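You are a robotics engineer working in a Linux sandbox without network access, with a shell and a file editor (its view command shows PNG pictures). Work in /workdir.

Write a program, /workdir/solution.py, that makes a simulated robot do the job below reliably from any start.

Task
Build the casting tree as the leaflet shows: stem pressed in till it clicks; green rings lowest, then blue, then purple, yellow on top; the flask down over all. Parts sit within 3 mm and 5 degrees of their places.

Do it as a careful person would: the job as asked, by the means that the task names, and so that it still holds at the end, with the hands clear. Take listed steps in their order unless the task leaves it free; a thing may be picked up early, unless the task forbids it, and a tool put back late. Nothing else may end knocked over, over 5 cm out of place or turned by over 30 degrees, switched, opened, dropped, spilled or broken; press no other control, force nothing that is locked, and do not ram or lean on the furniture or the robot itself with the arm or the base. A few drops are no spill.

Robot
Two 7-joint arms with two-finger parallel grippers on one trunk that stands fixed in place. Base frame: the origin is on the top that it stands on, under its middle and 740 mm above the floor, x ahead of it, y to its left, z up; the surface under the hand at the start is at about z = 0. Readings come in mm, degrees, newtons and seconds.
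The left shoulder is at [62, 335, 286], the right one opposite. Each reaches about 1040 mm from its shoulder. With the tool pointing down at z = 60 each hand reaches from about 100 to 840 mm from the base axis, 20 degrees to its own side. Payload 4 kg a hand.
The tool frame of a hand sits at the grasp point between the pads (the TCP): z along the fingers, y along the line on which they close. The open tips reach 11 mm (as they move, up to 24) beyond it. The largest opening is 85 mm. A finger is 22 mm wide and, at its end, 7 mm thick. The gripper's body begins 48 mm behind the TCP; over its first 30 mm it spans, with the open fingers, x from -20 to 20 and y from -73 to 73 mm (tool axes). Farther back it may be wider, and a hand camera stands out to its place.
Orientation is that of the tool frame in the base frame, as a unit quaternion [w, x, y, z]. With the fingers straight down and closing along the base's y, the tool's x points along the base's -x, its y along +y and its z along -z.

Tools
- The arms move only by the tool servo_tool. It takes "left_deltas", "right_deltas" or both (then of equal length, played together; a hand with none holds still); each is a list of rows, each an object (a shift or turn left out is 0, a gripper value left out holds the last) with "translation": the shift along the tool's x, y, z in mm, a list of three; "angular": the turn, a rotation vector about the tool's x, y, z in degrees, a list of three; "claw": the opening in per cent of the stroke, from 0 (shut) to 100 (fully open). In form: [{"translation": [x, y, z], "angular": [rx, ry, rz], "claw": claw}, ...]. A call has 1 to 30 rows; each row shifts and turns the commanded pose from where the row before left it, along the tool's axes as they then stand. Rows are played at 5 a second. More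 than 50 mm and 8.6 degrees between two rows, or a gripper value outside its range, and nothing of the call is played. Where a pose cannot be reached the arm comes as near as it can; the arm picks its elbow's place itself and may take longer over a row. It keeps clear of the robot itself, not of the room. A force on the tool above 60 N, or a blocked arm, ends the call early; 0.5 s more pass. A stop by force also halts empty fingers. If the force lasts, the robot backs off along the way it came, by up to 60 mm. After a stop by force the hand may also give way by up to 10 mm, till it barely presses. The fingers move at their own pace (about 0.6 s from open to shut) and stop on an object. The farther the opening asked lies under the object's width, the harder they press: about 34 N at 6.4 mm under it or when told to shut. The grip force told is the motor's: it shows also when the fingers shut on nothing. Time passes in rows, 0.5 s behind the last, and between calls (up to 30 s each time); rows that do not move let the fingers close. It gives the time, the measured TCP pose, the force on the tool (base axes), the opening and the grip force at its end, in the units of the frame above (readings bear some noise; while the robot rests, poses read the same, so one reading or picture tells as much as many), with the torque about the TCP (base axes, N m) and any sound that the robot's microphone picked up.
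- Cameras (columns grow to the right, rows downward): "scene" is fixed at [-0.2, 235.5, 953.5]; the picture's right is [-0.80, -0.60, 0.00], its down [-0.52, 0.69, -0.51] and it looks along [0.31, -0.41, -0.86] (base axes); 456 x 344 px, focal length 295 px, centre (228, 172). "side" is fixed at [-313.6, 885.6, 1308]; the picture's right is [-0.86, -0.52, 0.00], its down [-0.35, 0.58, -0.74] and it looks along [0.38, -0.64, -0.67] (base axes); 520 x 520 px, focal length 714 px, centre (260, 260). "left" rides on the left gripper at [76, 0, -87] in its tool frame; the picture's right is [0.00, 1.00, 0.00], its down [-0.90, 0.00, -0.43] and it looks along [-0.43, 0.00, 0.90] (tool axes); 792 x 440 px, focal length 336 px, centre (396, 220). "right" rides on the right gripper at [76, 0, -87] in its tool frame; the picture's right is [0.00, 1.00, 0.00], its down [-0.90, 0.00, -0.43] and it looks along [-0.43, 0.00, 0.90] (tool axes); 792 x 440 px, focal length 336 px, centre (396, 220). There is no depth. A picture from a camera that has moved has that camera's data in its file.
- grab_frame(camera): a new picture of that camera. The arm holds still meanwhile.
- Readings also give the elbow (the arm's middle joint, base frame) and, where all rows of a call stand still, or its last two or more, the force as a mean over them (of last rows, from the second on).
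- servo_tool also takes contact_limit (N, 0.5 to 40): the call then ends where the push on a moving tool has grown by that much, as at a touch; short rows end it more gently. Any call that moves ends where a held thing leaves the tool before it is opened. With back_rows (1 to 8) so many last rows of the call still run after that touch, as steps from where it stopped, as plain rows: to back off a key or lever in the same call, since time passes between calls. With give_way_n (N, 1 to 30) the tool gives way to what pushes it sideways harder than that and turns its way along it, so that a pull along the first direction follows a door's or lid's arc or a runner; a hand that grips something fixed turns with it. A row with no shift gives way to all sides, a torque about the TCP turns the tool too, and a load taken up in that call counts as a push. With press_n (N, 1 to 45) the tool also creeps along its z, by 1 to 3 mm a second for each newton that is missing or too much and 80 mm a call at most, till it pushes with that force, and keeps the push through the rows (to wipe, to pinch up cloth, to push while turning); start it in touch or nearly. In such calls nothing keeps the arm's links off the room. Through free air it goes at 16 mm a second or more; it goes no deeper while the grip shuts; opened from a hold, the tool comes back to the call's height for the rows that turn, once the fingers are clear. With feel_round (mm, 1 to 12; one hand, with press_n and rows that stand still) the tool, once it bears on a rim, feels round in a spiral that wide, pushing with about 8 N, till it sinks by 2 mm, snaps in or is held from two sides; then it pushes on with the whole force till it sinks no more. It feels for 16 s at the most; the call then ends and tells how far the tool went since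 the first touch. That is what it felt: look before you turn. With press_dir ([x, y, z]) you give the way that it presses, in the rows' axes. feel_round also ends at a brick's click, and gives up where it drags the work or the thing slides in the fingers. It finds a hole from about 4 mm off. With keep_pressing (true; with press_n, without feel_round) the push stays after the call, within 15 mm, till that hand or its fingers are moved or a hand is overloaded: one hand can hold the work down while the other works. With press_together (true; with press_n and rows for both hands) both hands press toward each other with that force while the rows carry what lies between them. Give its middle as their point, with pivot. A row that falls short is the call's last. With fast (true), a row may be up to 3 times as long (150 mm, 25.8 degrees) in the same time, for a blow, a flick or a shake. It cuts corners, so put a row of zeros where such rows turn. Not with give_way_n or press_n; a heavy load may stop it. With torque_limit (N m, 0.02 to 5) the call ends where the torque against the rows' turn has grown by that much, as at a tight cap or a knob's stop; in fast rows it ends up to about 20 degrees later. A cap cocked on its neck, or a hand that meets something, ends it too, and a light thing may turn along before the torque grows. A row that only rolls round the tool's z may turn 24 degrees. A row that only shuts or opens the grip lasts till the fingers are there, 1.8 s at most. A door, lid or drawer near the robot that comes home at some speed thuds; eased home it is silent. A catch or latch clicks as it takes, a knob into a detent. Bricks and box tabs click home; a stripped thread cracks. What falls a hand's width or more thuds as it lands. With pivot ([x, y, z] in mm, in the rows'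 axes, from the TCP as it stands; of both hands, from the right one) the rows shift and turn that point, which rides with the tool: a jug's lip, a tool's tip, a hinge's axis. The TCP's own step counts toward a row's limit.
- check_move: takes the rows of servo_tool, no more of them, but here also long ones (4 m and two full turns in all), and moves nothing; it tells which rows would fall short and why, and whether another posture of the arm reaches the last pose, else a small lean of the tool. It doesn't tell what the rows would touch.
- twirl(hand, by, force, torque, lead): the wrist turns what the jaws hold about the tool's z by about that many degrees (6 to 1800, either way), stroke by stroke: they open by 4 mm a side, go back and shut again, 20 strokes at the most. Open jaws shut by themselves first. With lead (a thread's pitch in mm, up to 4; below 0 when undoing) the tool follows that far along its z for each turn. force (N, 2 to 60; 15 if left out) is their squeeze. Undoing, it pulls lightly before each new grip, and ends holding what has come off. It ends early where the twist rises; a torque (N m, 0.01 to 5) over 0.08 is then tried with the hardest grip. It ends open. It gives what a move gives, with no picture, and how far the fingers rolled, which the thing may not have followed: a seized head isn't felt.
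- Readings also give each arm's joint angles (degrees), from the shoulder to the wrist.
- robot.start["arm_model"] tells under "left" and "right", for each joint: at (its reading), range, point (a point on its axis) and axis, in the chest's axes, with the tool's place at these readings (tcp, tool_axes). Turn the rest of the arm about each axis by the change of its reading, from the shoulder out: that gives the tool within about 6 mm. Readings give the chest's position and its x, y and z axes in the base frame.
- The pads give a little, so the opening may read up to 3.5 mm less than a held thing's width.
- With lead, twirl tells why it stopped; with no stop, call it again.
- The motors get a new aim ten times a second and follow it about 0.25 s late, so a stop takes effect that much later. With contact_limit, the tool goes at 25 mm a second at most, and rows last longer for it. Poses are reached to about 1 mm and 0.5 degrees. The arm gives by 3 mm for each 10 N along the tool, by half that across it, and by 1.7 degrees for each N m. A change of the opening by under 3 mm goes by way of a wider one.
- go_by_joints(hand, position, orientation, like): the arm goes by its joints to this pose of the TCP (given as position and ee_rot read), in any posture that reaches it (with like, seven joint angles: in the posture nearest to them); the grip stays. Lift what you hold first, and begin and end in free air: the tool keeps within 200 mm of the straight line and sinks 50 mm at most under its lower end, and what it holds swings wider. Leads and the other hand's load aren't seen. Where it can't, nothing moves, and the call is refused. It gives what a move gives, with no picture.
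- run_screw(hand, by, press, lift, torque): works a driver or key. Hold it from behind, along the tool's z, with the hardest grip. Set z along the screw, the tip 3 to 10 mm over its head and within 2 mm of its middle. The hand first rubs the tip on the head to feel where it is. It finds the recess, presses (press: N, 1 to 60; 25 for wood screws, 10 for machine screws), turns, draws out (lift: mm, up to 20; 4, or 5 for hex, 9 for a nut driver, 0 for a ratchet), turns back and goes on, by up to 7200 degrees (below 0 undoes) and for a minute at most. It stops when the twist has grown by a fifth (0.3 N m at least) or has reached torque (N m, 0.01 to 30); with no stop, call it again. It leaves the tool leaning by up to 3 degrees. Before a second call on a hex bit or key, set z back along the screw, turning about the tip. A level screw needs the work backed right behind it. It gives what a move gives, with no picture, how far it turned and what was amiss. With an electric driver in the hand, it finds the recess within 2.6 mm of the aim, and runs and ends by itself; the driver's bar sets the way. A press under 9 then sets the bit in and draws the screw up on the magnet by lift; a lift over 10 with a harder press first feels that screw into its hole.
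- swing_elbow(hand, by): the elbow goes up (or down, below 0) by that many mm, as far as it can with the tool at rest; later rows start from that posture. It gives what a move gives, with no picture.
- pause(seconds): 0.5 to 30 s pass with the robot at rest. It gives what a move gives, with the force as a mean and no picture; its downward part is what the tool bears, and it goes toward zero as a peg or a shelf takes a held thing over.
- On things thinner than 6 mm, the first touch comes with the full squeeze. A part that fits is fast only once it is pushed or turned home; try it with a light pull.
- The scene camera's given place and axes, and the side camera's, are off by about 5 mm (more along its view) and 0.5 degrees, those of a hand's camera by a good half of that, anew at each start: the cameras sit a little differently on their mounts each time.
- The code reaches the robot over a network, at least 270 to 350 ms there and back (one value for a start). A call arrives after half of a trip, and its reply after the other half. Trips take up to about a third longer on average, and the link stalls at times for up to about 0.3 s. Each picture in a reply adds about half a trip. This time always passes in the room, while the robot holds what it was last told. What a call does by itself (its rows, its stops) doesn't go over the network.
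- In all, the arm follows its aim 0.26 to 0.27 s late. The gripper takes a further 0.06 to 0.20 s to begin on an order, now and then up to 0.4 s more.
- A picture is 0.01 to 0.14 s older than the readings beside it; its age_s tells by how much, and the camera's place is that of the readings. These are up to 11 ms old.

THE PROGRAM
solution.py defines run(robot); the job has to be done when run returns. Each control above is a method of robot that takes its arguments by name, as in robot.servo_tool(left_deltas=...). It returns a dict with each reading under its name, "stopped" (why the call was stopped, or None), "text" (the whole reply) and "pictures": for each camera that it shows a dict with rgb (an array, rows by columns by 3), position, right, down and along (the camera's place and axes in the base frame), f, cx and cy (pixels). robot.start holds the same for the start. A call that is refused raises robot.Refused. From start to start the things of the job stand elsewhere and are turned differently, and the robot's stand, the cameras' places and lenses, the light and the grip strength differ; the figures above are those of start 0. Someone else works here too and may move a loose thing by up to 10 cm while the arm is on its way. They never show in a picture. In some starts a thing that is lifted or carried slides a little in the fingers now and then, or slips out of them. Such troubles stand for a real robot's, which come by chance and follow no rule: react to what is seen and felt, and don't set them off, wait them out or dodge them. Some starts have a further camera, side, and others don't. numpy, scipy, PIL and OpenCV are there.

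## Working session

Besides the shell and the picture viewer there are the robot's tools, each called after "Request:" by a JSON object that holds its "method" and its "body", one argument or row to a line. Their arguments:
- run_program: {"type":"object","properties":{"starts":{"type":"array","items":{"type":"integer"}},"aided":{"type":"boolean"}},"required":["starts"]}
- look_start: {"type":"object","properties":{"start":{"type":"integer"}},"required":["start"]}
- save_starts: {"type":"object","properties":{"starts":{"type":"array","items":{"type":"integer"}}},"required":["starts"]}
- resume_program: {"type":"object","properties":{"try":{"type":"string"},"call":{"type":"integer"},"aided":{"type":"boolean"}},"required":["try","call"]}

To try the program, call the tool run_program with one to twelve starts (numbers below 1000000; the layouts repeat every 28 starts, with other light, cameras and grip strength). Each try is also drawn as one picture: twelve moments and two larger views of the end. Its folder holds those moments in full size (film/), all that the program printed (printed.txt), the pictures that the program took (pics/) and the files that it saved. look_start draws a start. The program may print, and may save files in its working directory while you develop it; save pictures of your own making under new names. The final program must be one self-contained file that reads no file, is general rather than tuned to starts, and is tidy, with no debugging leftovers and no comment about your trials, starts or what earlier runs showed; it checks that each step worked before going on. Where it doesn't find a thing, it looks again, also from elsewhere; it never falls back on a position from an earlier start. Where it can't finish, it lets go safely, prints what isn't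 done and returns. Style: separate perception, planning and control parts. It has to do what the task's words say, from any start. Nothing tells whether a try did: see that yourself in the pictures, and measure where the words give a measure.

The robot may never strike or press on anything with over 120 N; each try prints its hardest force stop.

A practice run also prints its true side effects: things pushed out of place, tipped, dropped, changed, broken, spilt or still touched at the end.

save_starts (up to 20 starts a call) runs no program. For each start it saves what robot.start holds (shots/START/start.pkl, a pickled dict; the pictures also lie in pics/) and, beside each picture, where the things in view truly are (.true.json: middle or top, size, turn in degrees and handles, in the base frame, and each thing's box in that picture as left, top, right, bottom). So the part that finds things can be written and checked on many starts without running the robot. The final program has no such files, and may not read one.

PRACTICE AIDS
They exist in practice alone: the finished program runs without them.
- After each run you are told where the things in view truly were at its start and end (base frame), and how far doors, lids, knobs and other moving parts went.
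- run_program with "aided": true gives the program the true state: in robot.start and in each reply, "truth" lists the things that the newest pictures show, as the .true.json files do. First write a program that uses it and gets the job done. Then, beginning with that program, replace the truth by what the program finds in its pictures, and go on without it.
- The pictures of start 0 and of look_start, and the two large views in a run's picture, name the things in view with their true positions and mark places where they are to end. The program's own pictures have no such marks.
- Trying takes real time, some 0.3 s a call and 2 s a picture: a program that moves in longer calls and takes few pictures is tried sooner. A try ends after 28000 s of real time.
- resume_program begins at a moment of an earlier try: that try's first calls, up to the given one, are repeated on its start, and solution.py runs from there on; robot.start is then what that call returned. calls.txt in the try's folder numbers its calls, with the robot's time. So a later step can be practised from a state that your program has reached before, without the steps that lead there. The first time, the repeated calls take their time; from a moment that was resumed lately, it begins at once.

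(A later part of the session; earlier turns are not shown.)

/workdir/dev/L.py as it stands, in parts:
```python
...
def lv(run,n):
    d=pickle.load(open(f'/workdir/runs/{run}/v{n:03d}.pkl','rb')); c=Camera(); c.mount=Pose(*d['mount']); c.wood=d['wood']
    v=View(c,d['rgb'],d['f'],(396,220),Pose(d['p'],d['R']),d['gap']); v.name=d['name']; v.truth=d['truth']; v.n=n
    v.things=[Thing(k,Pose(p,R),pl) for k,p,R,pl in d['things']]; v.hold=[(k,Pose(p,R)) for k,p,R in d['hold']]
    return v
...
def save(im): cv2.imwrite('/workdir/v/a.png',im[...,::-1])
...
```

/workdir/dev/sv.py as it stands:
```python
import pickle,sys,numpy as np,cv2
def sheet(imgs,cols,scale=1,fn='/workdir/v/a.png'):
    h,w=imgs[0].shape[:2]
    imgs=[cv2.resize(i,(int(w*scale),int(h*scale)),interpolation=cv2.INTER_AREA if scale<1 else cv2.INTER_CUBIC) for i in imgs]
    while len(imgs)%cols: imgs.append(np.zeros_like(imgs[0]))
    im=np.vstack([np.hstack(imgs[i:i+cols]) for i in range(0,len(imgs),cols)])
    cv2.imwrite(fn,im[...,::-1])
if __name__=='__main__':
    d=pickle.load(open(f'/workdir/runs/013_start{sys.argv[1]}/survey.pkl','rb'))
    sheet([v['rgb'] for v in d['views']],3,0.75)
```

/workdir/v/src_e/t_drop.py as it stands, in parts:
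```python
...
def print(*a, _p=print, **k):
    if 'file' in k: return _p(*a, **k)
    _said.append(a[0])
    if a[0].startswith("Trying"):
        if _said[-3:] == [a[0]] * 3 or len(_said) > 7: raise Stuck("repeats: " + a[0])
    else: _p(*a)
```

```bash
cd /workdir; sed -n 915,985p solution.py; sed -n 1640,2006p solution.py
```

```text
GOOD = 0.45


def locate(thing, views):
    """The fit of a loose thing in close views, if it is still about where it was."""
    slack = np.array([3, 3, 1, 3, 3, 8.0] if thing.pose.axis[2] < 0.98 else [3, 3, 0.5, 1, 1, 8.0])
    slack[5] *= thing.kind != "flask"
    found = fit(thing.kind, thing.pose, views, slack, reaches=(6, 4, 2, 1.5, 1.5))
    flat = abs(thing.pose.R[2, 1]) > 0.97
    if thing.kind in RINGS and thing.place == "loose" and (found.quality < 0.65 or flat):
        resting = ring_at(thing.kind, thing.pose.p, views, 5)
        found = resting if resting.quality > found.quality + (-0.1 if flat else 0.05) else found
    good = found.quality > (0.3 if thing.kind == "flask" else GOOD)
    return found if good and np.linalg.norm(found.pose.p - thing.pose.p) < 9 else None


def has_gone(flask, view, base):
    """Whether the picture shows the flask's place well, and not behind the tree, but not the flask."""
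    behind = distances(base.pose(UP * 120), view.pose.p, flask.pose(-UP * 50)) < 75
    if behind or view.pose.inverse()(flask.pose(SHAPES["flask"].corners))[:, 2].min() < 40:
        return False
    shown = len(outline_edges("flask", flask.pose, view, 2)[0])
    return shown > 170 and fit("flask", flask.pose, [view], RESTING * [2, 2, 2, 2, 2, 0]).quality < 0.22


def locate_held(kind, hold, view):
    """The fit of a held thing, as its pose in the tool frame. It may have slid or swung between the pads."""
    expected, axes = view.tool @ hold, view.tool.R
    if kind == "flask":
        best = Fit(expected, 0.0, None)
        for slide in (0, 7, -7, 14):
            if best.quality < 0.72:
                other = fit(kind, expected.shifted(slide * view.tool.axis), [view], np.array([4, 1, 3, 1.5, 3, 0]),
                            axes, reaches=(14, 8, 4, 2, 1.5, 1.5))
                best = other if other.quality > best.quality + 0.05 else best
    else:
        slack = np.array([1.5, 0.3, 1.5, 3, 5, 3] if kind in RINGS else [1.5, 0.3, 1.5, 1, 3, 5])
        best = fit(kind, expected, [view], slack, axes, reaches=(6, 4, 2, 1.5, 1.5))
        for wider in (2.5, 5):
            if best.quality < 0.65:
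                spread = slack * [wider, 1, wider, 2, wider, 2]
                start = search(kind, [expected], [view], spread, axes)
                other = fit(kind, expected, [view], spread, axes, start)
                best = other if other.quality > best.quality + 0.05 else best
    return best._replace(pose=view.tool.inverse() @ best.pose)


def seated(home):
    """How a ring rests in its socket: those on the side sag outward in the play that they have."""
    outward = 0 if home.axis[2] > 0.95 else np.sign(home.R[2, 1])
    return home @ Pose(-UP * PEG_TIP, turn(EAST * 5 * outward)) @ Pose(UP * (PEG_TIP + 0.3))


def judge_ring(kind, home, views):
    """The fit of a ring that was put into its socket, and whether it sits right."""
    expected = seated(home)
    found = fit(kind, expected, views, np.array([1, 1, 1, 3, 3, 5]), expected.R, reaches=(5, 3, 1.5, 1.5))
    if found.quality < 0.55:
        spread = np.array([3, 3, 4, 6, 6, 25])
        other = fit(kind, search(kind, [expected], views, spread, expected.R), views, spread, expected.R)
        found = other if other.quality > found.quality + 0.1 else found
    offset = min((expected.offset_to(found.pose @ spun(yaw)) for yaw in (0, 180)), key=lambda o: abs(o[5]))
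    return found, abs(offset[2]) < 2.2 and np.linalg.norm(offset[:2]) < 4.5 and abs(offset[5]) < 3.2


# ======================================================================================
# Planning
# ======================================================================================

        self.outdated = False

    def look(self, arm):
        """Takes a picture, and notes if it shows that the flask has been moved."""
        view, base = arm.look(), self.bench.one("base")
        self.outdated |= any(has_gone(flask, view, base) for flask in self.bench.all("flask", "loose"))
        return view

    def measure_hold(self, arm):
        """Takes a picture and learns from it how the load sits in the hand."""
        view = self.look(arm)
        if not arm.holds_load:
            raise Trouble(f"the {arm.load.kind} part is not in the hand")
        found = locate_held(arm.load.kind, arm.grasp, view)
        distance, angle = arm.grasp.apart(found.pose)
        slipped = distance > 2 or angle > 3
        seen = found.quality > (GOOD if slipped else 0.3)
        if seen:
            arm.hold, arm.grasp = found.pose, found.pose if slipped else arm.grasp
        return view, seen

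    def confirm_hold(self, arm):
        """Measures the hold, and calls for a new plan if it has changed much."""
        view, seen = self.measure_hold(arm)
        distance, angle = arm.hold.apart(arm.planned_hold)
        if distance > 3 or angle > 6:
            raise Slipped(f"the {arm.load.kind} part has slipped in the fingers")
        return view, seen

    def views_of_tree(self, arm, count, distance=200):
        """Pictures of the tree from several sides."""
        base, scene, views = self.bench.one("base").pose, Scene(self.bench), []
        for yaw in np.linspace(0, 360, count, endpoint=False):
            poses = []
            for lean, swing in itertools.product((-15, -5, 5), (0, 20, -20, 40, -40)):
                tool = pointing_down(np.zeros(3), yaw + swing, lean)
                camera = tool @ CAMERA_MOUNT
                poses.append(tool.shifted(base(UP * 125) - distance * camera.axis - camera.p))
            usable = (arm.chain.solve(poses)[1] > 8) & (scene.clearance(poses, hand_balls(STROKE)) > 12)
            for pose in itertools.islice(itertools.compress(poses, usable), 3):
                with contextlib.suppress(NoWay):
                    self.go(arm, pose, STROKE)
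                    views.append(self.look(arm))
                    break
        return views

    # Picking up

    def choose(self, kind):
        """The thing to take next, the plan for it, and whether that builds it in or only puts it by.

        Other rings and the flask are cleared away where they hinder; the flask also where it may hide a missing part.
        """
        bench, flasks = self.bench, self.bench.all("flask", "loose") if kind != "flask" else []
        things, choice = bench.all(kind, "askew")[:1] or bench.all(kind, "loose"), None
        if things:
            targets = homes(bench.without(things[0]), kind)
            choice = plan_next(bench, things, targets, self.arms)
            if choice:
                return *choice, True
            choice = flasks and plan_clearing(bench, flasks[0], things, targets, self.arms)
            if things[0].home and not choice:
                things[0].place, things[0].tries = "built", MOST_RESEATINGS
                raise Trouble(f"no hand can get at the {kind} ring that sits askew")
            choice = choice or plan_putting_by(bench, things, self.arms)
        for hindering in (bench.rings_beside(things), flasks):
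            if not choice and self.clearings < MOST_CLEARINGS:
                choice = plan_putting_by(bench, hindering, self.arms)
        if not choice:
            raise Trouble(f"no hand can get at a {kind} part" if things else f"no {kind} part was found")
        return *choice, False

    def pick(self, thing, plan):
        """Looks at the thing from close by and takes it. Returns False if it needs a new plan."""
        arm, hold, kind = plan.arm, plan.grip.hold, thing.kind
        thing.pose = plan.grip.pose
        planned = thing.pose @ hold.inverse()
        try:
            onward = [planned, planned.shifted(way_out(thing))]
            self.go(arm, backed(planned, HOVER), opening(plan.grip.width), onward=onward)
        except NoWay:
            return False
        found = locate(thing, [self.look(arm)])
        if found is None:
            self.bench.unconfirmed.append(thing.pose.p)
            arm.failures.append(backed(planned, HOVER))
            raise Trouble(f"the {kind} part is not where it was")
        if self.outdated:
            raise Trouble("the flask is not where it was")
        thing.pose = min(alike(kind, found.pose), key=lambda pose: pose.apart(thing.pose)[1])
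        tool = thing.pose @ hold.inverse()
        distance, angle = tool.apart(planned)
        if distance > 3 or angle > (2.5 if thing.lying else 6):
            return False
        with arm.remembering_failure(backed(tool, HOVER)):
            self.take(arm, thing, hold, plan.grip.width)
        return True

    @staticmethod
    def take(arm, thing, hold, width):
        tool, kind = thing.pose @ hold.inverse(), thing.kind
        arm.creep(backed(tool, 24), -10 * tool.axis)
        if arm.move(tool.shifted(UP * 3 * thing.lying), step=4, touch=3.5, rest=1):
            raise Trouble(f"the hand touched something on its way to the {kind} part")
        arm.settle()
        if thing.lying and arm.move(tool, step=0.7, touch=2):
            arm.move(arm.aim.shifted(UP * 1.5))
        grasp = arm.pose.inverse() @ thing.pose
        grasp.p[1] = hold.p[1]
        arm.shut()
        if abs(arm.gap - width) > (3.5 if width > 15 or width == WIDTHS[kind] else 0.7 * width):
            raise Trouble(f"the fingers missed the {kind} part")
        step = way_out(thing)
        arm.load, arm.hold, arm.grasp, arm.width = thing, grasp, grasp, width
        thing.place, thing.home = "held", None
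        arm.move(arm.aim.shifted(step), step=5, rest=1)

    # Putting in place

    def deliver(self, arm, planned=None, to_build=False):
        """Builds in what the hand holds, or else puts it by; best at the planned target."""
        kind = arm.load.kind
        build_in = {"stem": self.press_stem, "flask": self.lower_flask}.get(kind, self.insert_ring)
        self.measure_hold(arm)
        for _ in range(4):
            target, building = self.carry(arm, planned, to_build)
            with contextlib.suppress(Slipped):
                return (build_in if building else self.put_by)(arm, target)
        raise Trouble(f"the {kind} part keeps slipping")

    def carry(self, arm, planned, to_build):
        """Takes the load to before a target. Returns that, and whether it is a home rather than a resting place."""
        thing, options = arm.load, [Grip(None, arm.hold, arm.width, 0)]
        arm.planned_hold = arm.hold
        for building in (True, False) if to_build else (False,):
            targets = homes(self.bench, thing.kind) if building else resting_places(self.bench, thing, self.arms)
            if planned and building == to_build:
                targets.append((planned, -6.0))
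            for _ in range(3):
                plan = plan_transfer(self.bench, thing, targets, [arm], options)
                if plan is None:
                    break
                tool = plan.target @ arm.hold.inverse()
                with contextlib.suppress(NoWay):
                    self.go(arm, tool.shifted(approach(thing.kind, plan.target)), onward=[tool, backed(tool, HOVER)])
                    return plan.target, building
        raise Trouble(f"there is no place for the {thing.kind} part as it is held")

    @staticmethod
    def let_go(arm, pose, place):
        thing = arm.load
        arm.open(opening(arm.width))
        thing.pose, thing.place = pose, place
        arm.move(backed(arm.aim, 20), step=4, rest=0)
        arm.move(backed(arm.aim, HOVER - 20), step=12, rest=1)

    def put_by(self, arm, target):
        thing = arm.load
        if thing.kind in RINGS and target.p[2] > STEM_SEAT:
            self.feel_into(arm, target)
            return self.let_go(arm, seated(target), "askew")
        self.confirm_hold(arm)
        tool = target @ arm.hold.inverse()
        arm.move(tool.shifted(UP * 12), step=15)
        arm.settle()
        lowest = tool.shifted(-UP * 6 * (arm.width == WIDTHS[thing.kind]))
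        arm.move(tool.shifted(UP * 10), lowest, step=1.5, touch=6 if thing.kind == "flask" else 2)
        self.let_go(arm, arm.pose @ arm.hold, "loose")
        if thing.kind in RINGS:
            thing.pose = ring_at(thing.kind, np.r_[thing.pose.p[:2], 4], [self.look(arm)], 8).pose
        self.outdated |= locate(thing, [self.look(arm)]) is None

    def line_up(self, arm, target, distance, landmark):
        """Holds the load before its target. Returns the target as this hand's camera sees it from there."""
        for _ in range(4):
            before = arm.hold
            arm.move((target @ before.inverse()).shifted(target.axis * distance), step=8)
            view, seen = self.confirm_hold(arm)
            if seen and before.apart(arm.hold)[0] < 2 and before.apart(arm.hold)[1] < 3:
                found = fit(landmark.kind, landmark.pose, [view], np.array([1, 1, 0.3, 0.1, 0.1, 0.5]))
                return target.shifted((found.pose.p - landmark.pose.p) * (found.quality > 0.4))
        raise Trouble(f"the {arm.load.kind} part cannot be made out in the hand")

    @staticmethod
    def push_in(arm, target, start, force):
        """Pushes the load along the target's axis until it meets this force. Returns how much is left to go."""
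        tool = target @ arm.hold.inverse()
        if start:
            arm.creep(tool.shifted(target.axis * start), target.axis * 6)
        ahead = ((arm.pose @ arm.hold).p - target.p) @ target.axis
        arm.move(tool.shifted(target.axis * (ahead - 1)), tool.shifted(-target.axis * 2.5), step=1.3, touch=force)
        return float(((arm.pose @ arm.hold).p - target.p) @ target.axis)

    def press_stem(self, arm, home):
        stem = arm.load
        for aside in 0.6 * SEARCH:
            target = self.line_up(arm, home, STANDOFFS["stem"], self.bench.one("base")) @ Pose(aside)
            arm.heard = ""
            left = 9 + self.push_in(arm, target.shifted(UP * 9), STEM_HOLE_DEPTH - 5, 6)
            if left < 9:
                self.measure_hold(arm)
                left = self.push_in(arm, target, 0, 18)
            if "snap" in arm.heard:
                self.let_go(arm, home, "built")
                return self.measure_tree(arm, stem)
            arm.move(arm.aim.shifted(home.axis * (STANDOFFS["stem"] - left)), step=4)
        raise Trouble("the stem does not click in")

    def measure_tree(self, arm, stem):
        found = fit("stem", stem.pose, self.views_of_tree(arm, 3), np.array([1.5, 1.5, 1.5, 1, 1, 2]))
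        if found.quality < GOOD or abs(found.pose.p[2] - stem.pose.p[2]) > 3:
            stem.place = "loose"
            raise Trouble("the stem does not sit in the base")
        stem.pose = found.pose

    def feel_into(self, arm, socket):
        """Puts the held ring's peg into a socket, trying around it where the peg catches."""
        kind = arm.load.kind
        for aside in SEARCH:
            target = self.line_up(arm, socket, STANDOFFS[kind] - 4, self.bench.one("stem")) @ Pose(aside)
            left = self.push_in(arm, target, SOCKET_DEPTH + 3, 5)
            if 2.5 <= left < SOCKET_DEPTH - 3:
                left = self.push_in(arm, target, 0, 9)
            if left < 2.5:
                return
            arm.move(arm.aim.shifted(socket.axis * (SOCKET_DEPTH + 6 - left)), step=4, rest=0)
        arm.failures.append(backed(socket @ arm.hold.inverse(), HOVER))
        raise Trouble(f"the {kind} ring does not go into its socket")

    def insert_ring(self, arm, home):
        ring = arm.load
        self.feel_into(arm, home)
        ring.home = home
        self.let_go(arm, seated(home), "built")
        self.check_rings(arm, [ring], [self.look(arm)])

    def check_rings(self, arm, rings, views):
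        """Marks the rings that are gone from their sockets or sit badly; in doubt it looks from more sides.

        Rings lie loose in their sockets and can turn while others are put in, so all are checked again at the end.
        """
        verdicts = [judge_ring(ring.kind, ring.home, views) for ring in rings]
        if len(views) < 3 and not all(right and found.quality > 0.35 for found, right in verdicts):
            views = views + self.views_of_tree(arm, 3)
            verdicts = [judge_ring(ring.kind, ring.home, views) for ring in rings]
        for ring, (found, right) in zip(rings, verdicts):
            ring.doubtful = not right
            if found.quality < 0.15:
                ring.place, self.outdated = "loose", True
            elif not right and ring.tries < MOST_RESEATINGS:
                ring.pose, ring.place, ring.tries = found.pose, "askew", ring.tries + 1

    def lower_flask(self, arm, home):
        flask = arm.load
        for _ in range(3):
            for height, next_height in ((STANDOFFS["flask"] - 6, 100), (96, 27)):
                self.measure_hold(arm)
                tool = home @ arm.hold.inverse()
                arm.creep(tool.shifted(UP * height), UP * 4)
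                if arm.move(tool.shifted(UP * next_height), step=4, touch=2.5):
                    break
            else:
                if self.seat_flask(arm, home):
                    self.let_go(arm, home, "built")
                    return self.check_flask(arm, flask)
            arm.move(arm.aim.shifted(UP * 12), step=4)
            self.measure_hold(arm)
            arm.move((home @ arm.hold.inverse()).shifted(UP * STANDOFFS["flask"]), step=6)
        raise Trouble("the flask does not go down over the tree")

    def seat_flask(self, arm, home):
        """Feels the flask into the base. Its edge slides down the lip under the hand, but catches across from it."""
        near = unit((arm.pose.p - home.p) * [1, 1, 0])
        for toward, aside in ((2, 0), (2, 1.3), (2, -1.3), (3, 0), (1, 0)):
            self.measure_hold(arm)
            left = self.push_in(arm, home.shifted(toward * near + aside * np.cross(UP, near)), 16, 8)
            if left < 3:
                return True
            arm.move(arm.aim.shifted(UP * max(4, 22 - left)), step=4)
        return False

    def check_flask(self, arm, flask):
        views = [arm.look()]
        for _ in range(2):
            found = fit("flask", flask.pose, views, np.array([3, 3, 3, 1.5, 1.5, 0]), reaches=(10, 6, 3, 1.5, 1.5))
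            if found.quality > 0.3 and np.linalg.norm(found.pose.p - flask.pose.p) < 2.8:
                return
            views += self.views_of_tree(arm, 2, 290)
        flask.pose, flask.place = (found.pose, "askew") if found.quality > 0.3 else (flask.pose, "loose")
        raise Trouble("the flask does not sit on the base")

    # The whole

    def step(self):
        """Builds in one part, or does what has to come before that."""
        if self.outdated:
            self.survey()
        if not self.bench.one("base"):
            raise Stuck("the base was not found")
        if self.bench.undone()[0] == "flask" and not self.bench.all("flask", "askew"):
            arm = max(self.arms, key=lambda arm: arm.busy)
            self.check_rings(arm, [ring for ring in self.bench.things if ring.home], self.views_of_tree(arm, 4))
            if self.outdated:
                return
        kind = self.bench.undone()[0]
        for _ in range(7):
            thing, plan, building = self.choose(kind)
            if self.pick(thing, plan):
                if thing.kind != kind:
                    self.clearings, self.outdated = self.clearings + 1, True
                return self.deliver(plan.arm, plan.target, building)
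        raise Trouble(f"the {kind} part cannot be made out")

    def free_hands(self):
        """Puts by what a hand still holds, and gets the fingers clear of what is around them."""
        for arm in self.arms:
            if arm.busy:
                arm.settle()
                if arm.load and arm.holds_load:
                    self.deliver(arm)
                    continue
                if arm.load:
                    arm.load.place = "loose"
                arm.open(max(arm.gap + 8, 20) if arm.gap < 30 else arm.gap)
                if arm.aim.p[2] < CEILING:
                    arm.move(backed(arm.aim, 30), step=6)

    def build(self):
        troubles = 0
        for _ in range(MOST_STEPS):
            if not self.bench.undone():
                return
            try:
                if troubles:
                    self.free_hands()
                self.step()
                troubles = 0
            except self.setbacks as trouble:
                troubles, self.outdated = troubles + 1, True
                if troubles > MOST_TROUBLES_IN_A_ROW:
                    raise Stuck(str(trouble))
                print(f"Trying again: {trouble}")
        raise Stuck("too many steps had to be repeated")

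    def withdraw(self):
        """Ends with the hands empty and away from the work."""
        for arm in self.arms:
            with contextlib.suppress(*self.setbacks):
                if arm.load:
                    self.free_hands()
            with contextlib.suppress(*self.setbacks):
                if arm.load:
                    arm.move(arm.aim.shifted(-UP * arm.aim.p[2]), step=5, touch=2 + 4 * (arm.load.kind == "flask"))
                    self.let_go(arm, arm.pose @ arm.hold, "loose")
                if arm.busy:
                    self.park(arm)


def run(robot):
    builder = Builder(robot)
    try:
        builder.build()
        print("The casting tree is built.",
              *[f"A {thing.kind} ring may sit askew." for thing in builder.bench.things if thing.doubtful])
    except Stuck as reason:
        print(f"Not finished, as {reason}. Still to be built in: {', '.join(builder.bench.undone())}.")
    builder.withdraw()
```

```bash
cd /workdir; sed -n 525,645p solution.py; cat dev/L.py; grep -n -i "flask\|held" runs/031_start64/log.txt | tail -60
```

```text
Fit = namedtuple("Fit", "pose quality doubt")


def best_first(fits):
    return sorted(fits, key=lambda found: -found.quality)


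def moved(pose, change, axes):
    """The pose shifted along and turned about the given axes, through its own origin."""
    return Pose(pose.p + axes @ change[:3], turn(axes @ change[3:]) @ pose.R)


def facing(views, point, most=6):
    """The nearest views that show the point."""
    return sorted((view for view in views if view.shows(point)), key=lambda view: view.distance(point))[:most]


def search(kind, guesses, views, spread, axes=np.eye(3)):
    """The pose near one of the guesses at which the shape lies on its own colour and covers it best."""
    rng, shape, windows = np.random.default_rng(0), SHAPES[kind], []
    skin = shape.skin[rng.permutation(len(shape.skin))[:120]]
    p, R = np.array([pose.p for pose in guesses]), np.array([pose.R for pose in guesses])
    middle = (p + R @ shape.middle).mean(0)
    for view in views:
        scale = view.focal / view.distance(middle)
        half = int(scale * (1.3 * shape.radius + 2 * max(spread[:3]))) + 2
        corner = np.round(view.project(middle)) - half
        tint = sample(view.tint(kind), np.mgrid[:2 * half, :2 * half].T + corner)
        spots = np.argwhere(tint.T > 0.5).astype(np.float32)
        windows.append((view, scale, corner, tint, spots[rng.permutation(len(spots))[:50]]))
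    for share in (1, 0.7, 0.5, 0.35, 0.25, 0.15, 0.1):
        parents = np.resize(np.arange(len(p)), max(200, 8 * len(p)))
        changes = rng.normal(size=(len(parents), 6)) * spread * share
        changes[:len(p)] = 0
        p, R = p[parents] + changes[:, :3] @ axes.T, turn(changes[:, 3:] @ axes.T) @ R[parents]
        points, score = skin @ R.transpose(0, 2, 1) + p[:, None], np.zeros(len(p))
        for view, scale, corner, tint, spots in windows:
            pixels = (view.project(points) - corner).astype(np.float32)
            blur = np.clip(0.4 * share * max(spread[:3]) * scale, 0.7, 12)
            score += sample(cv2.GaussianBlur(tint, (0, 0), blur), pixels).mean(1)
            if len(spots) > 5:
                squares = np.concatenate([((part ** 2).sum(2)[..., None] - 2 * part @ spots.T).min(1)
                                          for part in np.array_split(pixels, len(p) // 50)]) + (spots ** 2).sum(1)
                score += np.exp(-squares / (0.16 * shape.radius * scale) ** 2).mean(1)
        best = np.argsort(-score)[:int(25 * share) + 3]
        p, R = p[best], R[best]
    return Pose(p[0], R[0])


def outline_edges(kind, pose, view, reach):
    """The outline's points that the view shows, their normals, where their edges are, and which are clear."""
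    points, normals = outline(SHAPES[kind], pose, view)
    shown = view.shows(pose(points))
    points, normals = points[shown], normals[shown]
    tint = None if kind == "flask" else view.tint(kind)
    edges = (points, normals, *find_edges(view, tint, view.project(pose(points)), normals, reach))
    if kind != "flask":
        return edges
    body = points[:, 2] < -10
    return [np.concatenate([side[body], rim]) for side, rim in zip(edges, rim_edges(pose, view, reach))]


def rim_edges(pose, view, reach):
    """The same for the flask's upper rim: from afar a thin bright line, from close by the end of the dark inside."""
    close = view.distance(pose.p) < 190
    points = circle(MOUTH_RADIUS if close else RIM_RADIUS, 0, 240)
    pixels = view.project(pose(points))
    normals = unit(view.project(pose(points * 1.01)) - pixels)
    along = unit(np.roll(pixels, -1, 0) - np.roll(pixels, 1, 0))
    normals = unit(normals - along * (normals * along).sum(1, keepdims=True))
    steps = np.arange(-reach - 5, reach + 5.01, 0.25)
    profile = np.log(sample(view.image, pixels[:, None] + normals[:, None] * steps[:, None]).mean(-1) + 10)
    half = np.clip(view.focal / np.linalg.norm(pose(points) - view.pose.p, axis=1), 1, 2.5)[:, None, None]

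    def brightness(offset, width):
        weights = np.exp(-((steps - steps[20:-20, None] - offset) / width) ** 2)
        return (weights * profile[:, None]).sum(-1) / weights.sum(-1)

    if close:
        rise, inside = brightness(0.7, 0.7) - brightness(-0.7, 0.7), brightness(-3, 1.5)
        score = np.tanh(5 * rise) - 2 * (inside - inside.min(1, keepdims=True))
        score[rise < ndimage.maximum_filter1d(rise, 7, axis=1)] = -1
    else:
        score = 10 * (brightness(0, half) - np.maximum(brightness(-2 * half, half), brightness(2 * half, half)))
    found = pixels + normals * steps[20:-20][score.argmax(1), None]
    shown = view.shows(pose(points))
    return points[shown], normals[shown], found[shown], score.max(1)[shown] > 0.4


def fit(kind, pose, views, slack, axes=np.eye(3), start=None, reaches=(4, 2.5, 1.5, 1.5)):
    """Fits the shape's outline to the views. Slack is how far it may plausibly be off the given pose.

    Quality is the share of the outline that is confirmed; doubt is the spread left in the six numbers.
    """
    change, slack = np.zeros(7), np.r_[slack, 0.3] + 1e-4
    if start is not None:
        change[:6] = np.r_[(start.p - pose.p) @ axes, turn_vector(start.R @ pose.R.T) @ axes]

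    def errors(change):
        at = moved(pose, change[:6], axes)
        return np.concatenate([((view.project(at(points)) - found) * normals).sum(1) + change[6]
                               for view, (points, normals, found, _) in zip(views, edges)])

    for reach in reaches:
        edges = [outline_edges(kind, moved(pose, change[:6], axes), view, reach) for view in views]
        clear = np.concatenate([edge[3] for edge in edges] + [np.zeros(0, bool)])
        if clear.sum() < 12:
            return Fit(pose, 0.0, slack[:6])
        change, error, doubt = settle(errors, change, slack, 0.25 * reach, clear)
    return Fit(moved(pose, change[:6], axes), float(np.mean(clear & (np.abs(error) < 0.8))), doubt[:6])


# ======================================================================================
# Perception: finding the things on the bench
# ======================================================================================

RESTING = np.array([1, 1, 0.05, 0.002, 0.002, 1.0])
CELL, CEILING = 5.0, 275.0


"""loads logged views of a run"""
from S import *
_cams={}
def lv(run,n):
    d=pickle.load(open(f'/workdir/runs/{run}/v{n:03d}.pkl','rb')); c=Camera(); c.mount=Pose(*d['mount']); c.wood=d['wood']
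    v=View(c,d['rgb'],d['f'],(396,220),Pose(d['p'],d['R']),d['gap']); v.name=d['name']; v.truth=d['truth']; v.n=n
    v.things=[Thing(k,Pose(p,R),pl) for k,p,R,pl in d['things']]; v.hold=[(k,Pose(p,R)) for k,p,R in d['hold']]
    return v
def over(v,items,sc=2,crop=None):
    im=cv2.resize(v.rgb,None,fx=sc,fy=sc,interpolation=cv2.INTER_CUBIC)
    for k,pose,col in items:
        try: P,n=outline(SHAPES[k],pose,v,1.0)
        except Exception: continue
        for p in np.round((v.project(pose(P))+0.5)*sc-0.5).astype(int):
            if 0<=p[0]<im.shape[1] and 0<=p[1]<im.shape[0]: im[p[1],p[0]]=col
    if crop: im=im[crop[1]*sc:crop[3]*sc,crop[0]*sc:crop[2]*sc]
    return im
def save(im): cv2.imwrite('/workdir/v/a.png',im[...,::-1])
def bench_at(run,v):
    fs=[f for f in sorted(glob.glob(f'/workdir/runs/{run}/bench*.pkl')) if int(f[-7:-4])<=v.n]
    return Bench(v.things,pickle.load(open(fs[-1],'rb'))[1])
106:[ 882.2   611]  held 69 q0.55 gap22.6 d [ 0.2 -0.  -0.1] [-0.1 -1.4  0. ] TRUE d[ 0.3  0.5 -0.5] yaw46 tilt40 (mine 39.5)
117:[ 945.6   670]  held 72 q0.94 gap22.6 d [ 0.2  0.  -0.3] [ 1.5 -0.5 -0.5] TRUE d[-0.   0.2 -0.8] yaw-100 tilt2 (mine 1.5)
119:[ 958.9   681]  held 73 q0.95 gap22.6 d [ 0.2  0.  -0.3] [ 1.2 -0.4 -0.5] TRUE d[ 0.2 -0.5  0. ] yaw179 tilt41 (mine 41.1)
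130:[1021.9   740]  held 76 q0.94 gap22.9 d [-0.4  0.  -0.2] [-0.9 -0.4  0.7] TRUE d[ 0.5  0.1 -0.4] yaw-88 tilt1 (mine 1.0)
132:[1037.1   759]  held 77 q0.94 gap22.9 d [-0.3  0.  -0.2] [-0.9 -0.4  0.7] TRUE d[ 0.2  0.4 -0.8] yaw179 tilt41 (mine 40.8)
143:[1098.8   813]  held 80 q0.94 gap22.9 d [-0.3  0.  -0.1] [0.2 0.  0.9] TRUE d[-0.9 -0.2 -0.4] yaw-84 tilt0 (mine 0.4)
145:[1111.5   829]  held 81 q0.65 gap22.9 d [-0.5 -0.   0.1] [0.5 1.1 0.4] TRUE d[ 0.7 -0.  -0.8] yaw-90 tilt41 (mine 42.1)
156:[1165.3   874]  held 84 q0.94 gap22.5 d [-0.2  0.  -0.4] [-0.1  0.8  0.1] TRUE d[-0.5  0.2 -0.4] yaw-96 tilt0 (mine 0.7)
159:[1186.3   897]  held 85 q0.94 gap22.5 d [-0.4 -0.  -0. ] [-0.2  1.   0. ] TRUE d[ 0.1 -0.3 -1.8] yaw92 tilt40 (mine 41.4)
169:[1251.5   954]  held 87 q0.94 gap22.3 d [-0.2  0.   0.4] [-0.1  0.2  0.1] TRUE d[-0.8 -0.6 -1. ] yaw-57 tilt0 (mine 0.2)
171:[1263.6   969]  held 88 q0.95 gap22.3 d [-0.2 -0.   0.4] [0.2 0.1 0.1] TRUE d[ 0.3  0.  -1. ] yaw-45 tilt41 (mine 40.8)
182:[1322.8  1026]  held 91 q0.94 gap22.5 d [-0.1  0.   0.1] [ 0.2 -0.1  0.3] TRUE d[-0.3 -0.1 -0.2] yaw-72 tilt0 (mine 0.1)
184:[1335.8  1045]  held 92 q0.86 gap22.5 d [ 0.1  0.  -0.3] [ 0.1 -1.2 -0.1] TRUE d[0.2 0.1 0. ] yaw44 tilt41 (mine 39.8)
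195:[1390.2  1092]  held 95 q0.94 gap22.3 d [-0.4  0.  -0.1] [ 0.5  0.4 -0.1] TRUE d[ 0.4 -0.4 -0.2] yaw-69 tilt0 (mine 0.0)
197:[1404.0  1105]  held 96 q0.94 gap22.3 d [-0.5  0.   0. ] [ 0.4  0.4 -0.2] TRUE d[-0.2 -0.4 -0.3] yaw-136 tilt41 (mine 41.0)
208:[1460.7  1165]  held 99 q0.95 gap22.2 d [0.  0.  0.2] [ 0.  -0.1  0.1] TRUE d[ 0.1  0.  -0. ] yaw-60 tilt0 (mine 0.4)
210:[1477.8  1180]  held 100 q0.94 gap22.2 d [-0.1  0.   0.3] [0.1 0.4 0.2] TRUE d[-0.1  0.3 -0.3] yaw134 tilt41 (mine 41.8)
222:[1539.5  1224]  held 103 q0.94 gap23.6 d [ 0.1  0.  -0.2] [-0.3  0.5 -0.4] TRUE d[-0.3 -0.1 -0.2] yaw-99 tilt83 (mine 83.5)
224:[1553.2  1237]  held 104 q0.86 gap23.6 d [-0.1  0.   0.4] [-0.6 -0.7 -0.1] TRUE d[ 0.2  1.  -0.6] yaw179 tilt1 (mine 1.3)
247:[1625.6  1285] CHOOSE flask [ 441. -128.  152.] right cost 1.4 hold [  0.  -49.5  -4. ] ax[ 0. -0. -1.] yaw90.0 to [ 425. -300.  152.] False
249:[1639.2  1291]  locate 110 flask ('q0.82', [0.2, 0.4, 0.5], np.float64(0.1), 'TRUE d[-0.7 -0.3  0.4] yaw59 tilt0 (mine 0.1)')
252:[1657.9  1307]  held 111 q0.86 gap3.5 d [-0.4  0.5  0.9] [-1.1 -0.1  0. ] TRUE d[0.1 0.8 0.4] yaw60 tilt1 (mine 0.9)
254:[1670.3  1317]  held 112 q0.89 gap3.5 d [-0.4  0.5  1. ] [-1.1 -0.1 -0. ] TRUE d[0.8 0.1 0.4] yaw-45 tilt0 (mine 0.1)
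256:[1687.0  1328]  locate 113 flask ('q0.86', [-0.0, -0.5, 0.3], np.float64(0.1), 'TRUE d[ 0.9 -0.7  0.5] yaw-45 tilt0 (mine 0.1)')
257:[1773.5  1396] STOCK missing [] [('base', [349.0, -50.0, -1.0]), ('flask', [425.0, -301.0, 152.0])]
264:[1824.8  1434]  held 127 q0.95 gap22.7 d [-0.3  0.   0. ] [-0.8  0.5 -0.1] TRUE d[-0.5 -0.1 -0.1] yaw99 tilt46 (mine 45.9)
266:[1835.5  1442]  held 128 q0.92 gap22.7 d [-0.2  0.  -0.1] [-0.8  0.6 -0.2] TRUE d[-0.7  0.5 -0.4] yaw90 tilt41 (mine 41.2)
277:[1898.3  1505]  held 131 q0.87 gap22.8 d [-0.5  0.1  1.3] [-0.4 -0.5 -0.2] TRUE d[ 0.8 -0.5 -1.5] yaw-84 tilt45 (mine 43.8)
279:[1905.2  1514]  held 132 q0.85 gap22.8 d [-0.2  0.1  0.8] [-0.  -0.7  0.4] TRUE d[ 0.4  0.1 -0.8] yaw-90 tilt42 (mine 40.5)
306:[2001.1  1608]  held 139 q0.95 gap22.8 d [ 0.2 -0.   0.1] [ 0.  -0.2 -0. ] TRUE d[ 0.3  0.4 -0.8] yaw176 tilt44 (mine 43.9)
308:[2007.7  1615]  held 140 q0.92 gap22.8 d [ 0.3  0.  -0.1] [ 0.1 -0.3 -0.2] TRUE d[0.1 0.3 0.2] yaw180 tilt42 (mine 40.8)
331:[2078.9  1681] CHOOSE flask [ 425. -301.  152.] right cost 1.6 hold [  0.  -49.5  -4. ] ax[ 0. -0. -1.] yaw90.0 to [349. -50. 186.] True
333:[2093.2  1689]  locate 146 flask ('q0.84', [0.5, 0.8, 0.3], np.float64(0.1), 'TRUE d[ 0.7 -0.1  0.6] yaw-45 tilt0 (mine 0.1)')
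336:[2113.2  1701]  held 147 q0.45 gap3.7 d [ 0.8 -0.8  2.9] [-1.7 -0.9 -0. ] TRUE d[-5.4 -0.9 22.1] yaw-45 tilt5 (mine 2.1)
338:[2127.7  1715]  held 148 q0.31 gap4.3 d [ 1.7 -1.8  2.4] [-3.4 -2.8  0. ] TRUE d[-2.8 16.8 28.7] yaw-136 tilt14 (mine 4.3)
341:[2145.5  1734]  held 149 q0.30 gap4.8 d [ 2.5 -1.1 -8.8] [-3.3 -2.6 -0. ] TRUE d[-2.2 16.2 40. ] yaw-136 tilt14 (mine 4.4)
342:[2149.5  1738]  held 150 q0.34 gap4.8 d [ 2.3 -0.9 -1.4] [-3.3 -2.9 -0. ] TRUE d[-2.6 16.2 32.9] yaw-135 tilt14 (mine 4.5)
345:[2164.7  1760]  held 151 q0.25 gap4.6 d [ 1.4 -0.7  1.4] [-2.9 -2.4  0. ] TRUE d[-2.9 17.  30. ] yaw-135 tilt14 (mine 3.9)
346:[2168.7  1764]  held 152 q0.33 gap4.6 d [ 2.5 -1.1 -1.9] [-3.7 -3.1  0. ] TRUE d[-2.7 16.6 33.8] yaw-136 tilt15 (mine 4.7)
349:[2185.2  1784]  held 153 q0.23 gap4.4 d [ 0.8 -0.7  2.8] [-3.2 -2.2  0. ] TRUE d[-2.6 17.9 29.7] yaw-135 tilt15 (mine 4.0)
350:[2187.9  1787] TROUBLE the flask does not go down over the tree
351:[2190.4  1792]  held 154 q0.29 gap4.4 d [ 2.2 -0.9  1.6] [-3.6 -3.1 -0. ] TRUE d[-2.9 17.8 31.6] yaw-136 tilt15 (mine 4.8)
353:[2204.3  1811]  held 155 q0.31 gap4.4 d [ 3.4 -1.2 -8. ] [-3.4 -3.8 -0. ] TRUE d[-20.6   3.3  41.7] yaw-61 tilt17 (mine 5.3)
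355:[2218.8  1832]  locate 156 flask ('q0.39', [1.3, 0.0, 0.0], np.float64(0.3), 'TRUE d[ 0.1  0.2 19.6] yaw-60 tilt0 (mine 0.1)')
356:[2306.2  1889] STOCK missing [] [('base', [349.0, -50.0, -1.0]), ('flask', [358.0, -385.0, 152.0])]
379:[2372.6  1953]  held 174 q0.89 gap22.7 d [-0.4  0.   0.5] [-0.7 -1.7  0.5] TRUE d[ 0.4 -0.6 -2.1] yaw-88 tilt43 (mine 42.4)
381:[2379.1  1963]  held 175 q0.89 gap22.7 d [-0.4  0.   0.4] [-0.8 -1.4  0.1] TRUE d[ 0.3  0.2 -1.6] yaw-91 tilt41 (mine 40.7)
409:[2482.5  2083]  held 182 q0.93 gap22.8 d [-0.3  0.  -0. ] [-0.7  0.4 -0. ] TRUE d[-0.6 -0.1 -0.1] yaw92 tilt45 (mine 45.2)
411:[2490.6  2096]  held 183 q0.92 gap22.8 d [-0.4 -0.   0. ] [-0.8  0.5 -0.2] TRUE d[-0.4  0.2 -0.3] yaw90 tilt41 (mine 41.2)
439:[2586.7  2202]  held 190 q0.95 gap22.9 d [-0.3  0.  -0.2] [ 0.3 -0.4  0.3] TRUE d[-0.3  0.1 -0.5] yaw-178 tilt45 (mine 43.9)
441:[2594.6  2211]  held 191 q0.93 gap22.9 d [-0.2  0.  -0.3] [ 0.3 -0.4  0.2] TRUE d[-0.5 -0.7 -0.5] yaw180 tilt42 (mine 41.1)
470:[2703.0  2349]  held 198 q0.93 gap22.8 d [-0.2  0.  -0. ] [-0.6 -0.4 -0.4] TRUE d[-0.3  0.1 -0.6] yaw92 tilt45 (mine 44.9)
472:[2709.7  2358]  held 199 q0.94 gap22.8 d [-0.3  0.  -0. ] [-0.7 -0.3 -0.4] TRUE d[-0.7  0.4 -0.2] yaw90 tilt41 (mine 40.9)
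495:[2773.9  2424] CHOOSE flask [ 358. -385.  152.] right cost 1.7 hold [  0.  -49.5  -4. ] ax[ 0. -0. -1.] yaw90.0 to [349. -50. 186.] True
497:[2786.5  2435]  locate 205 flask ('q0.82', [0.5, 0.5, 0.1], np.float64(0.1), 'TRUE d[0.2 0.2 0.5] yaw-60 tilt0 (mine 0.1)')
500:[2804.0  2451]  held 206 q0.82 gap3.1 d [0.2 0.8 0.7] [-0.5  0.1 -0. ] TRUE d[0.2 0.  0.3] yaw-60 tilt1 (mine 0.7)
502:[2823.1  2477]  held 207 q0.81 gap3.1 d [0.3 0.8 0.7] [-0.6  0.1 -0. ] TRUE d[-0.2 -0.7  0.1] yaw135 tilt0 (mine 0.2)
504:[2839.7  2497]  held 208 q0.88 gap3.1 d [0.3 0.8 0.7] [-0.6  0.1  0. ] TRUE d[-0.6 -1.   0.7] yaw136 tilt0 (mine 0.2)
506:[2855.2  2517]  held 209 q0.91 gap3.1 d [0.2 0.7 0.8] [-0.6  0.1  0. ] TRUE d[-0.6 -1.1  0.6] yaw135 tilt0 (mine 0.2)
509:[2874.7  2541]  flask ok TRUE d[ 0.9 -1.1  0. ] yaw136 tilt0 (mine 0.0)
```

```bash
cd /workdir; grep -h "held .* gap[2-5]\.[0-9] " runs/02*/log.txt runs/03*/log.txt 2>/dev/null | awk '{for(i=1;i<=NF;i++) if($i ~ /^q0/) print substr($i,2)}' | sort -n | uniq -c | awk '{printf "%s:%s ",$2,$1}'; echo; grep "held .* q0\.[0-6]. gap[2-5]\.[0-9] " runs/02*/log.txt runs/03*/log.txt | cut -c1-190 | head -50
```

```text
0.23:1 0.25:1 0.27:1 0.29:1 0.30:2 0.31:2 0.33:1 0.34:1 0.45:1 0.58:1 0.69:1 0.72:4 0.74:1 0.75:3 0.76:1 0.77:3 0.78:2 0.79:4 0.80:3 0.81:6 0.82:11 0.83:10 0.84:5 0.85:7 0.86:8 0.87:8 0.88:10 0.89:12 0.90:20 0.91:35 0.92:28 0.93:7 0.94:3 0.95:5 0.96:1 
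runs/021_start131/log.txt:[1455.3  1808]  held 85 q0.69 gap3.7 d [ 0.2 -1.7 -0.2] [ 0.5 -0.4 -0. ] TRUE d[-1.2  1.3 -0.2] yaw-67 tilt0 (mine 0.6)
runs/024_start143/log.txt:[1136.5  1136]  held 89 q0.30 gap3.7 d [-0.6 -1.   7.7] [-2.5  0.6  0. ] TRUE d[-3.4 -1.2 18.2] yaw22 tilt4 (mine 2.4)
runs/024_start143/log.txt:[1143.9  1144]  held 90 q0.27 gap4.5 d [ 1.3 -1.2 -1.6] [-2.5 -3.5 -0. ] TRUE d[-24.6  -3.4  36.3] yaw23 tilt18 (mine 4.6)
runs/024_start152/log.txt:[2235.6  2188]  held 172 q0.58 gap3.4 d [-0.7 -0.5  0.9] [ 0.8 -0.1 -0. ] TRUE d[-0.7  0.5  0.2] yaw-160 tilt0 (mine 0.2)
runs/031_start64/log.txt:[2113.2  1701]  held 147 q0.45 gap3.7 d [ 0.8 -0.8  2.9] [-1.7 -0.9 -0. ] TRUE d[-5.4 -0.9 22.1] yaw-45 tilt5 (mine 2.1)
runs/031_start64/log.txt:[2127.7  1715]  held 148 q0.31 gap4.3 d [ 1.7 -1.8  2.4] [-3.4 -2.8  0. ] TRUE d[-2.8 16.8 28.7] yaw-136 tilt14 (mine 4.3)
runs/031_start64/log.txt:[2145.5  1734]  held 149 q0.30 gap4.8 d [ 2.5 -1.1 -8.8] [-3.3 -2.6 -0. ] TRUE d[-2.2 16.2 40. ] yaw-136 tilt14 (mine 4.4)
runs/031_start64/log.txt:[2149.5  1738]  held 150 q0.34 gap4.8 d [ 2.3 -0.9 -1.4] [-3.3 -2.9 -0. ] TRUE d[-2.6 16.2 32.9] yaw-135 tilt14 (mine 4.5)
runs/031_start64/log.txt:[2164.7  1760]  held 151 q0.25 gap4.6 d [ 1.4 -0.7  1.4] [-2.9 -2.4  0. ] TRUE d[-2.9 17.  30. ] yaw-135 tilt14 (mine 3.9)
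runs/031_start64/log.txt:[2168.7  1764]  held 152 q0.33 gap4.6 d [ 2.5 -1.1 -1.9] [-3.7 -3.1  0. ] TRUE d[-2.7 16.6 33.8] yaw-136 tilt15 (mine 4.7)
runs/031_start64/log.txt:[2185.2  1784]  held 153 q0.23 gap4.4 d [ 0.8 -0.7  2.8] [-3.2 -2.2  0. ] TRUE d[-2.6 17.9 29.7] yaw-135 tilt15 (mine 4.0)
runs/031_start64/log.txt:[2190.4  1792]  held 154 q0.29 gap4.4 d [ 2.2 -0.9  1.6] [-3.6 -3.1 -0. ] TRUE d[-2.9 17.8 31.6] yaw-136 tilt15 (mine 4.8)
runs/031_start64/log.txt:[2204.3  1811]  held 155 q0.31 gap4.4 d [ 3.4 -1.2 -8. ] [-3.4 -3.8 -0. ] TRUE d[-20.6   3.3  41.7] yaw-61 tilt17 (mine 5.3)
```

```bash
cd /workdir/dev; cat > t95.py <<'E'
from L import *
run='031_start64'
ims=[]
for n in (147,148,155,206):
    v=lv(run,n)
    tr=[t for t in v.truth if 'flask' in str(t.get('name',''))]
    print(n,tr, v.hold)
    ims.append(cv2.resize(v.rgb,None,fx=0.8,fy=0.8))
save(np.vstack([np.hstack(ims[:2]),np.hstack(ims[2:])]))
E
export OMP_NUM_THREADS=1 OPENBLAS_NUM_THREADS=1; python3 t95.py; cat S.py | head -30
```

```text
147 [{'name': 'casting flask', 'centre': [433.0, -300.0, 80.0], 'size': [102.0, 102.0, 152.0], 'yaw': -45.0, 'tilt': 5, 'foot_top_z': [-2.0, 162.0]}] [('flask', <S.Pose object at 0x7f46e5d82ab0>)]
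148 [{'name': 'casting flask', 'centre': [351.0, -69.0, 251.0], 'size': [102.0, 102.0, 152.0], 'yaw': -136.0, 'tilt': 14, 'foot_top_z': [160.0, 342.0]}] [('flask', <S.Pose object at 0x7f46e5cf81d0>)]
155 [{'name': 'casting flask', 'centre': [378.0, -391.0, 215.0], 'size': [102.0, 102.0, 152.0], 'yaw': -61.0, 'tilt': 17, 'foot_top_z': [122.0, 309.0]}] [('flask', <S.Pose object at 0x7f46e5d815b0>)]
206 [{'name': 'casting flask', 'centre': [359.0, -385.0, 106.0], 'size': [102.0, 102.0, 152.0], 'yaw': -60.0, 'tilt': 1, 'foot_top_z': [29.0, 183.0]}] [('flask', <S.Pose object at 0x7f46e5cf8170>)]
"""loads the source parts and survey data"""
import glob,pickle,sys,time,os
import numpy as np
np.set_printoptions(suppress=True,precision=2,linewidth=170)
for _f in sorted(glob.glob('/workdir/src/[0-9]*.py')): exec(compile(open(_f).read(),_f,'exec'))
from sv import sheet
STARTS=(2,3,6,7,8,10,11,12,18,23,25,27)
def survey(s,cal=True):
    d=pickle.load(open(f'/workdir/runs/013_start{s}/survey.pkl','rb')); cams={n:Camera() for n in('left','right')}; V=[]; T={}
    for v in d['views']:
        w=View(cams[v['name']],v['rgb'],v['f'],(396,220),Pose(v['p'],v['R']),v['gap']); w.name=v['name']; V.append(w)
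        for t in v['truth']: T[(t['name'],tuple(np.round(np.array(t['centre'])/6)))]=t
    fn=f'/workdir/dev/cal{s}.pkl'
    if cal and os.path.exists(fn):
        for n,(p,R,w) in pickle.load(open(fn,'rb')).items(): cams[n].mount=Pose(p,R); cams[n].wood=w
    else:
        for n in cams: calibrate([v for v in V if v.name==n])
        pickle.dump({n:(c.mount.p,c.mount.R,c.wood) for n,c in cams.items()},open(fn,'wb'))
    return V,list(T.values()),d['start']
KIND={'signet ring pattern':'green','plain band pattern':'blue','claw ring pattern':'purple','crest ring pattern':'yellow','wax stem':'stem','casting flask':'flask'}
def tpose(t):
    k=KIND[t['name']]; c=np.array(t['centre']); R=turn(UP*t['yaw'])@turn(EAST*t['tilt'])
    up={'stem':51.5,'flask':76}.get(k,9 if k!='blue' else 10)
    return k,Pose(c+R[:,2]*up,R)
def draw(v,shape,pose,sc=4,pad=12,col=(0,255,0),size=None):
    uv=v.project(pose(shape.corners)); lo=np.floor(uv.min(0)-pad).astype(int); hi=(uv.max(0)+pad).astype(int)
    if size: sc=size/max(hi-lo); c=(lo+hi)/2; lo=c-size/sc/2; W=(size,size)
    else: W=tuple(((hi-lo)*sc).astype(int))
    im=cv2.warpAffine(v.rgb,np.array([[sc,0,-lo[0]*sc],[0,sc,-lo[1]*sc]],float),W,flags=cv2.INTER_CUBIC)
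    P,n=outline(shape,pose,v,1.0)
```

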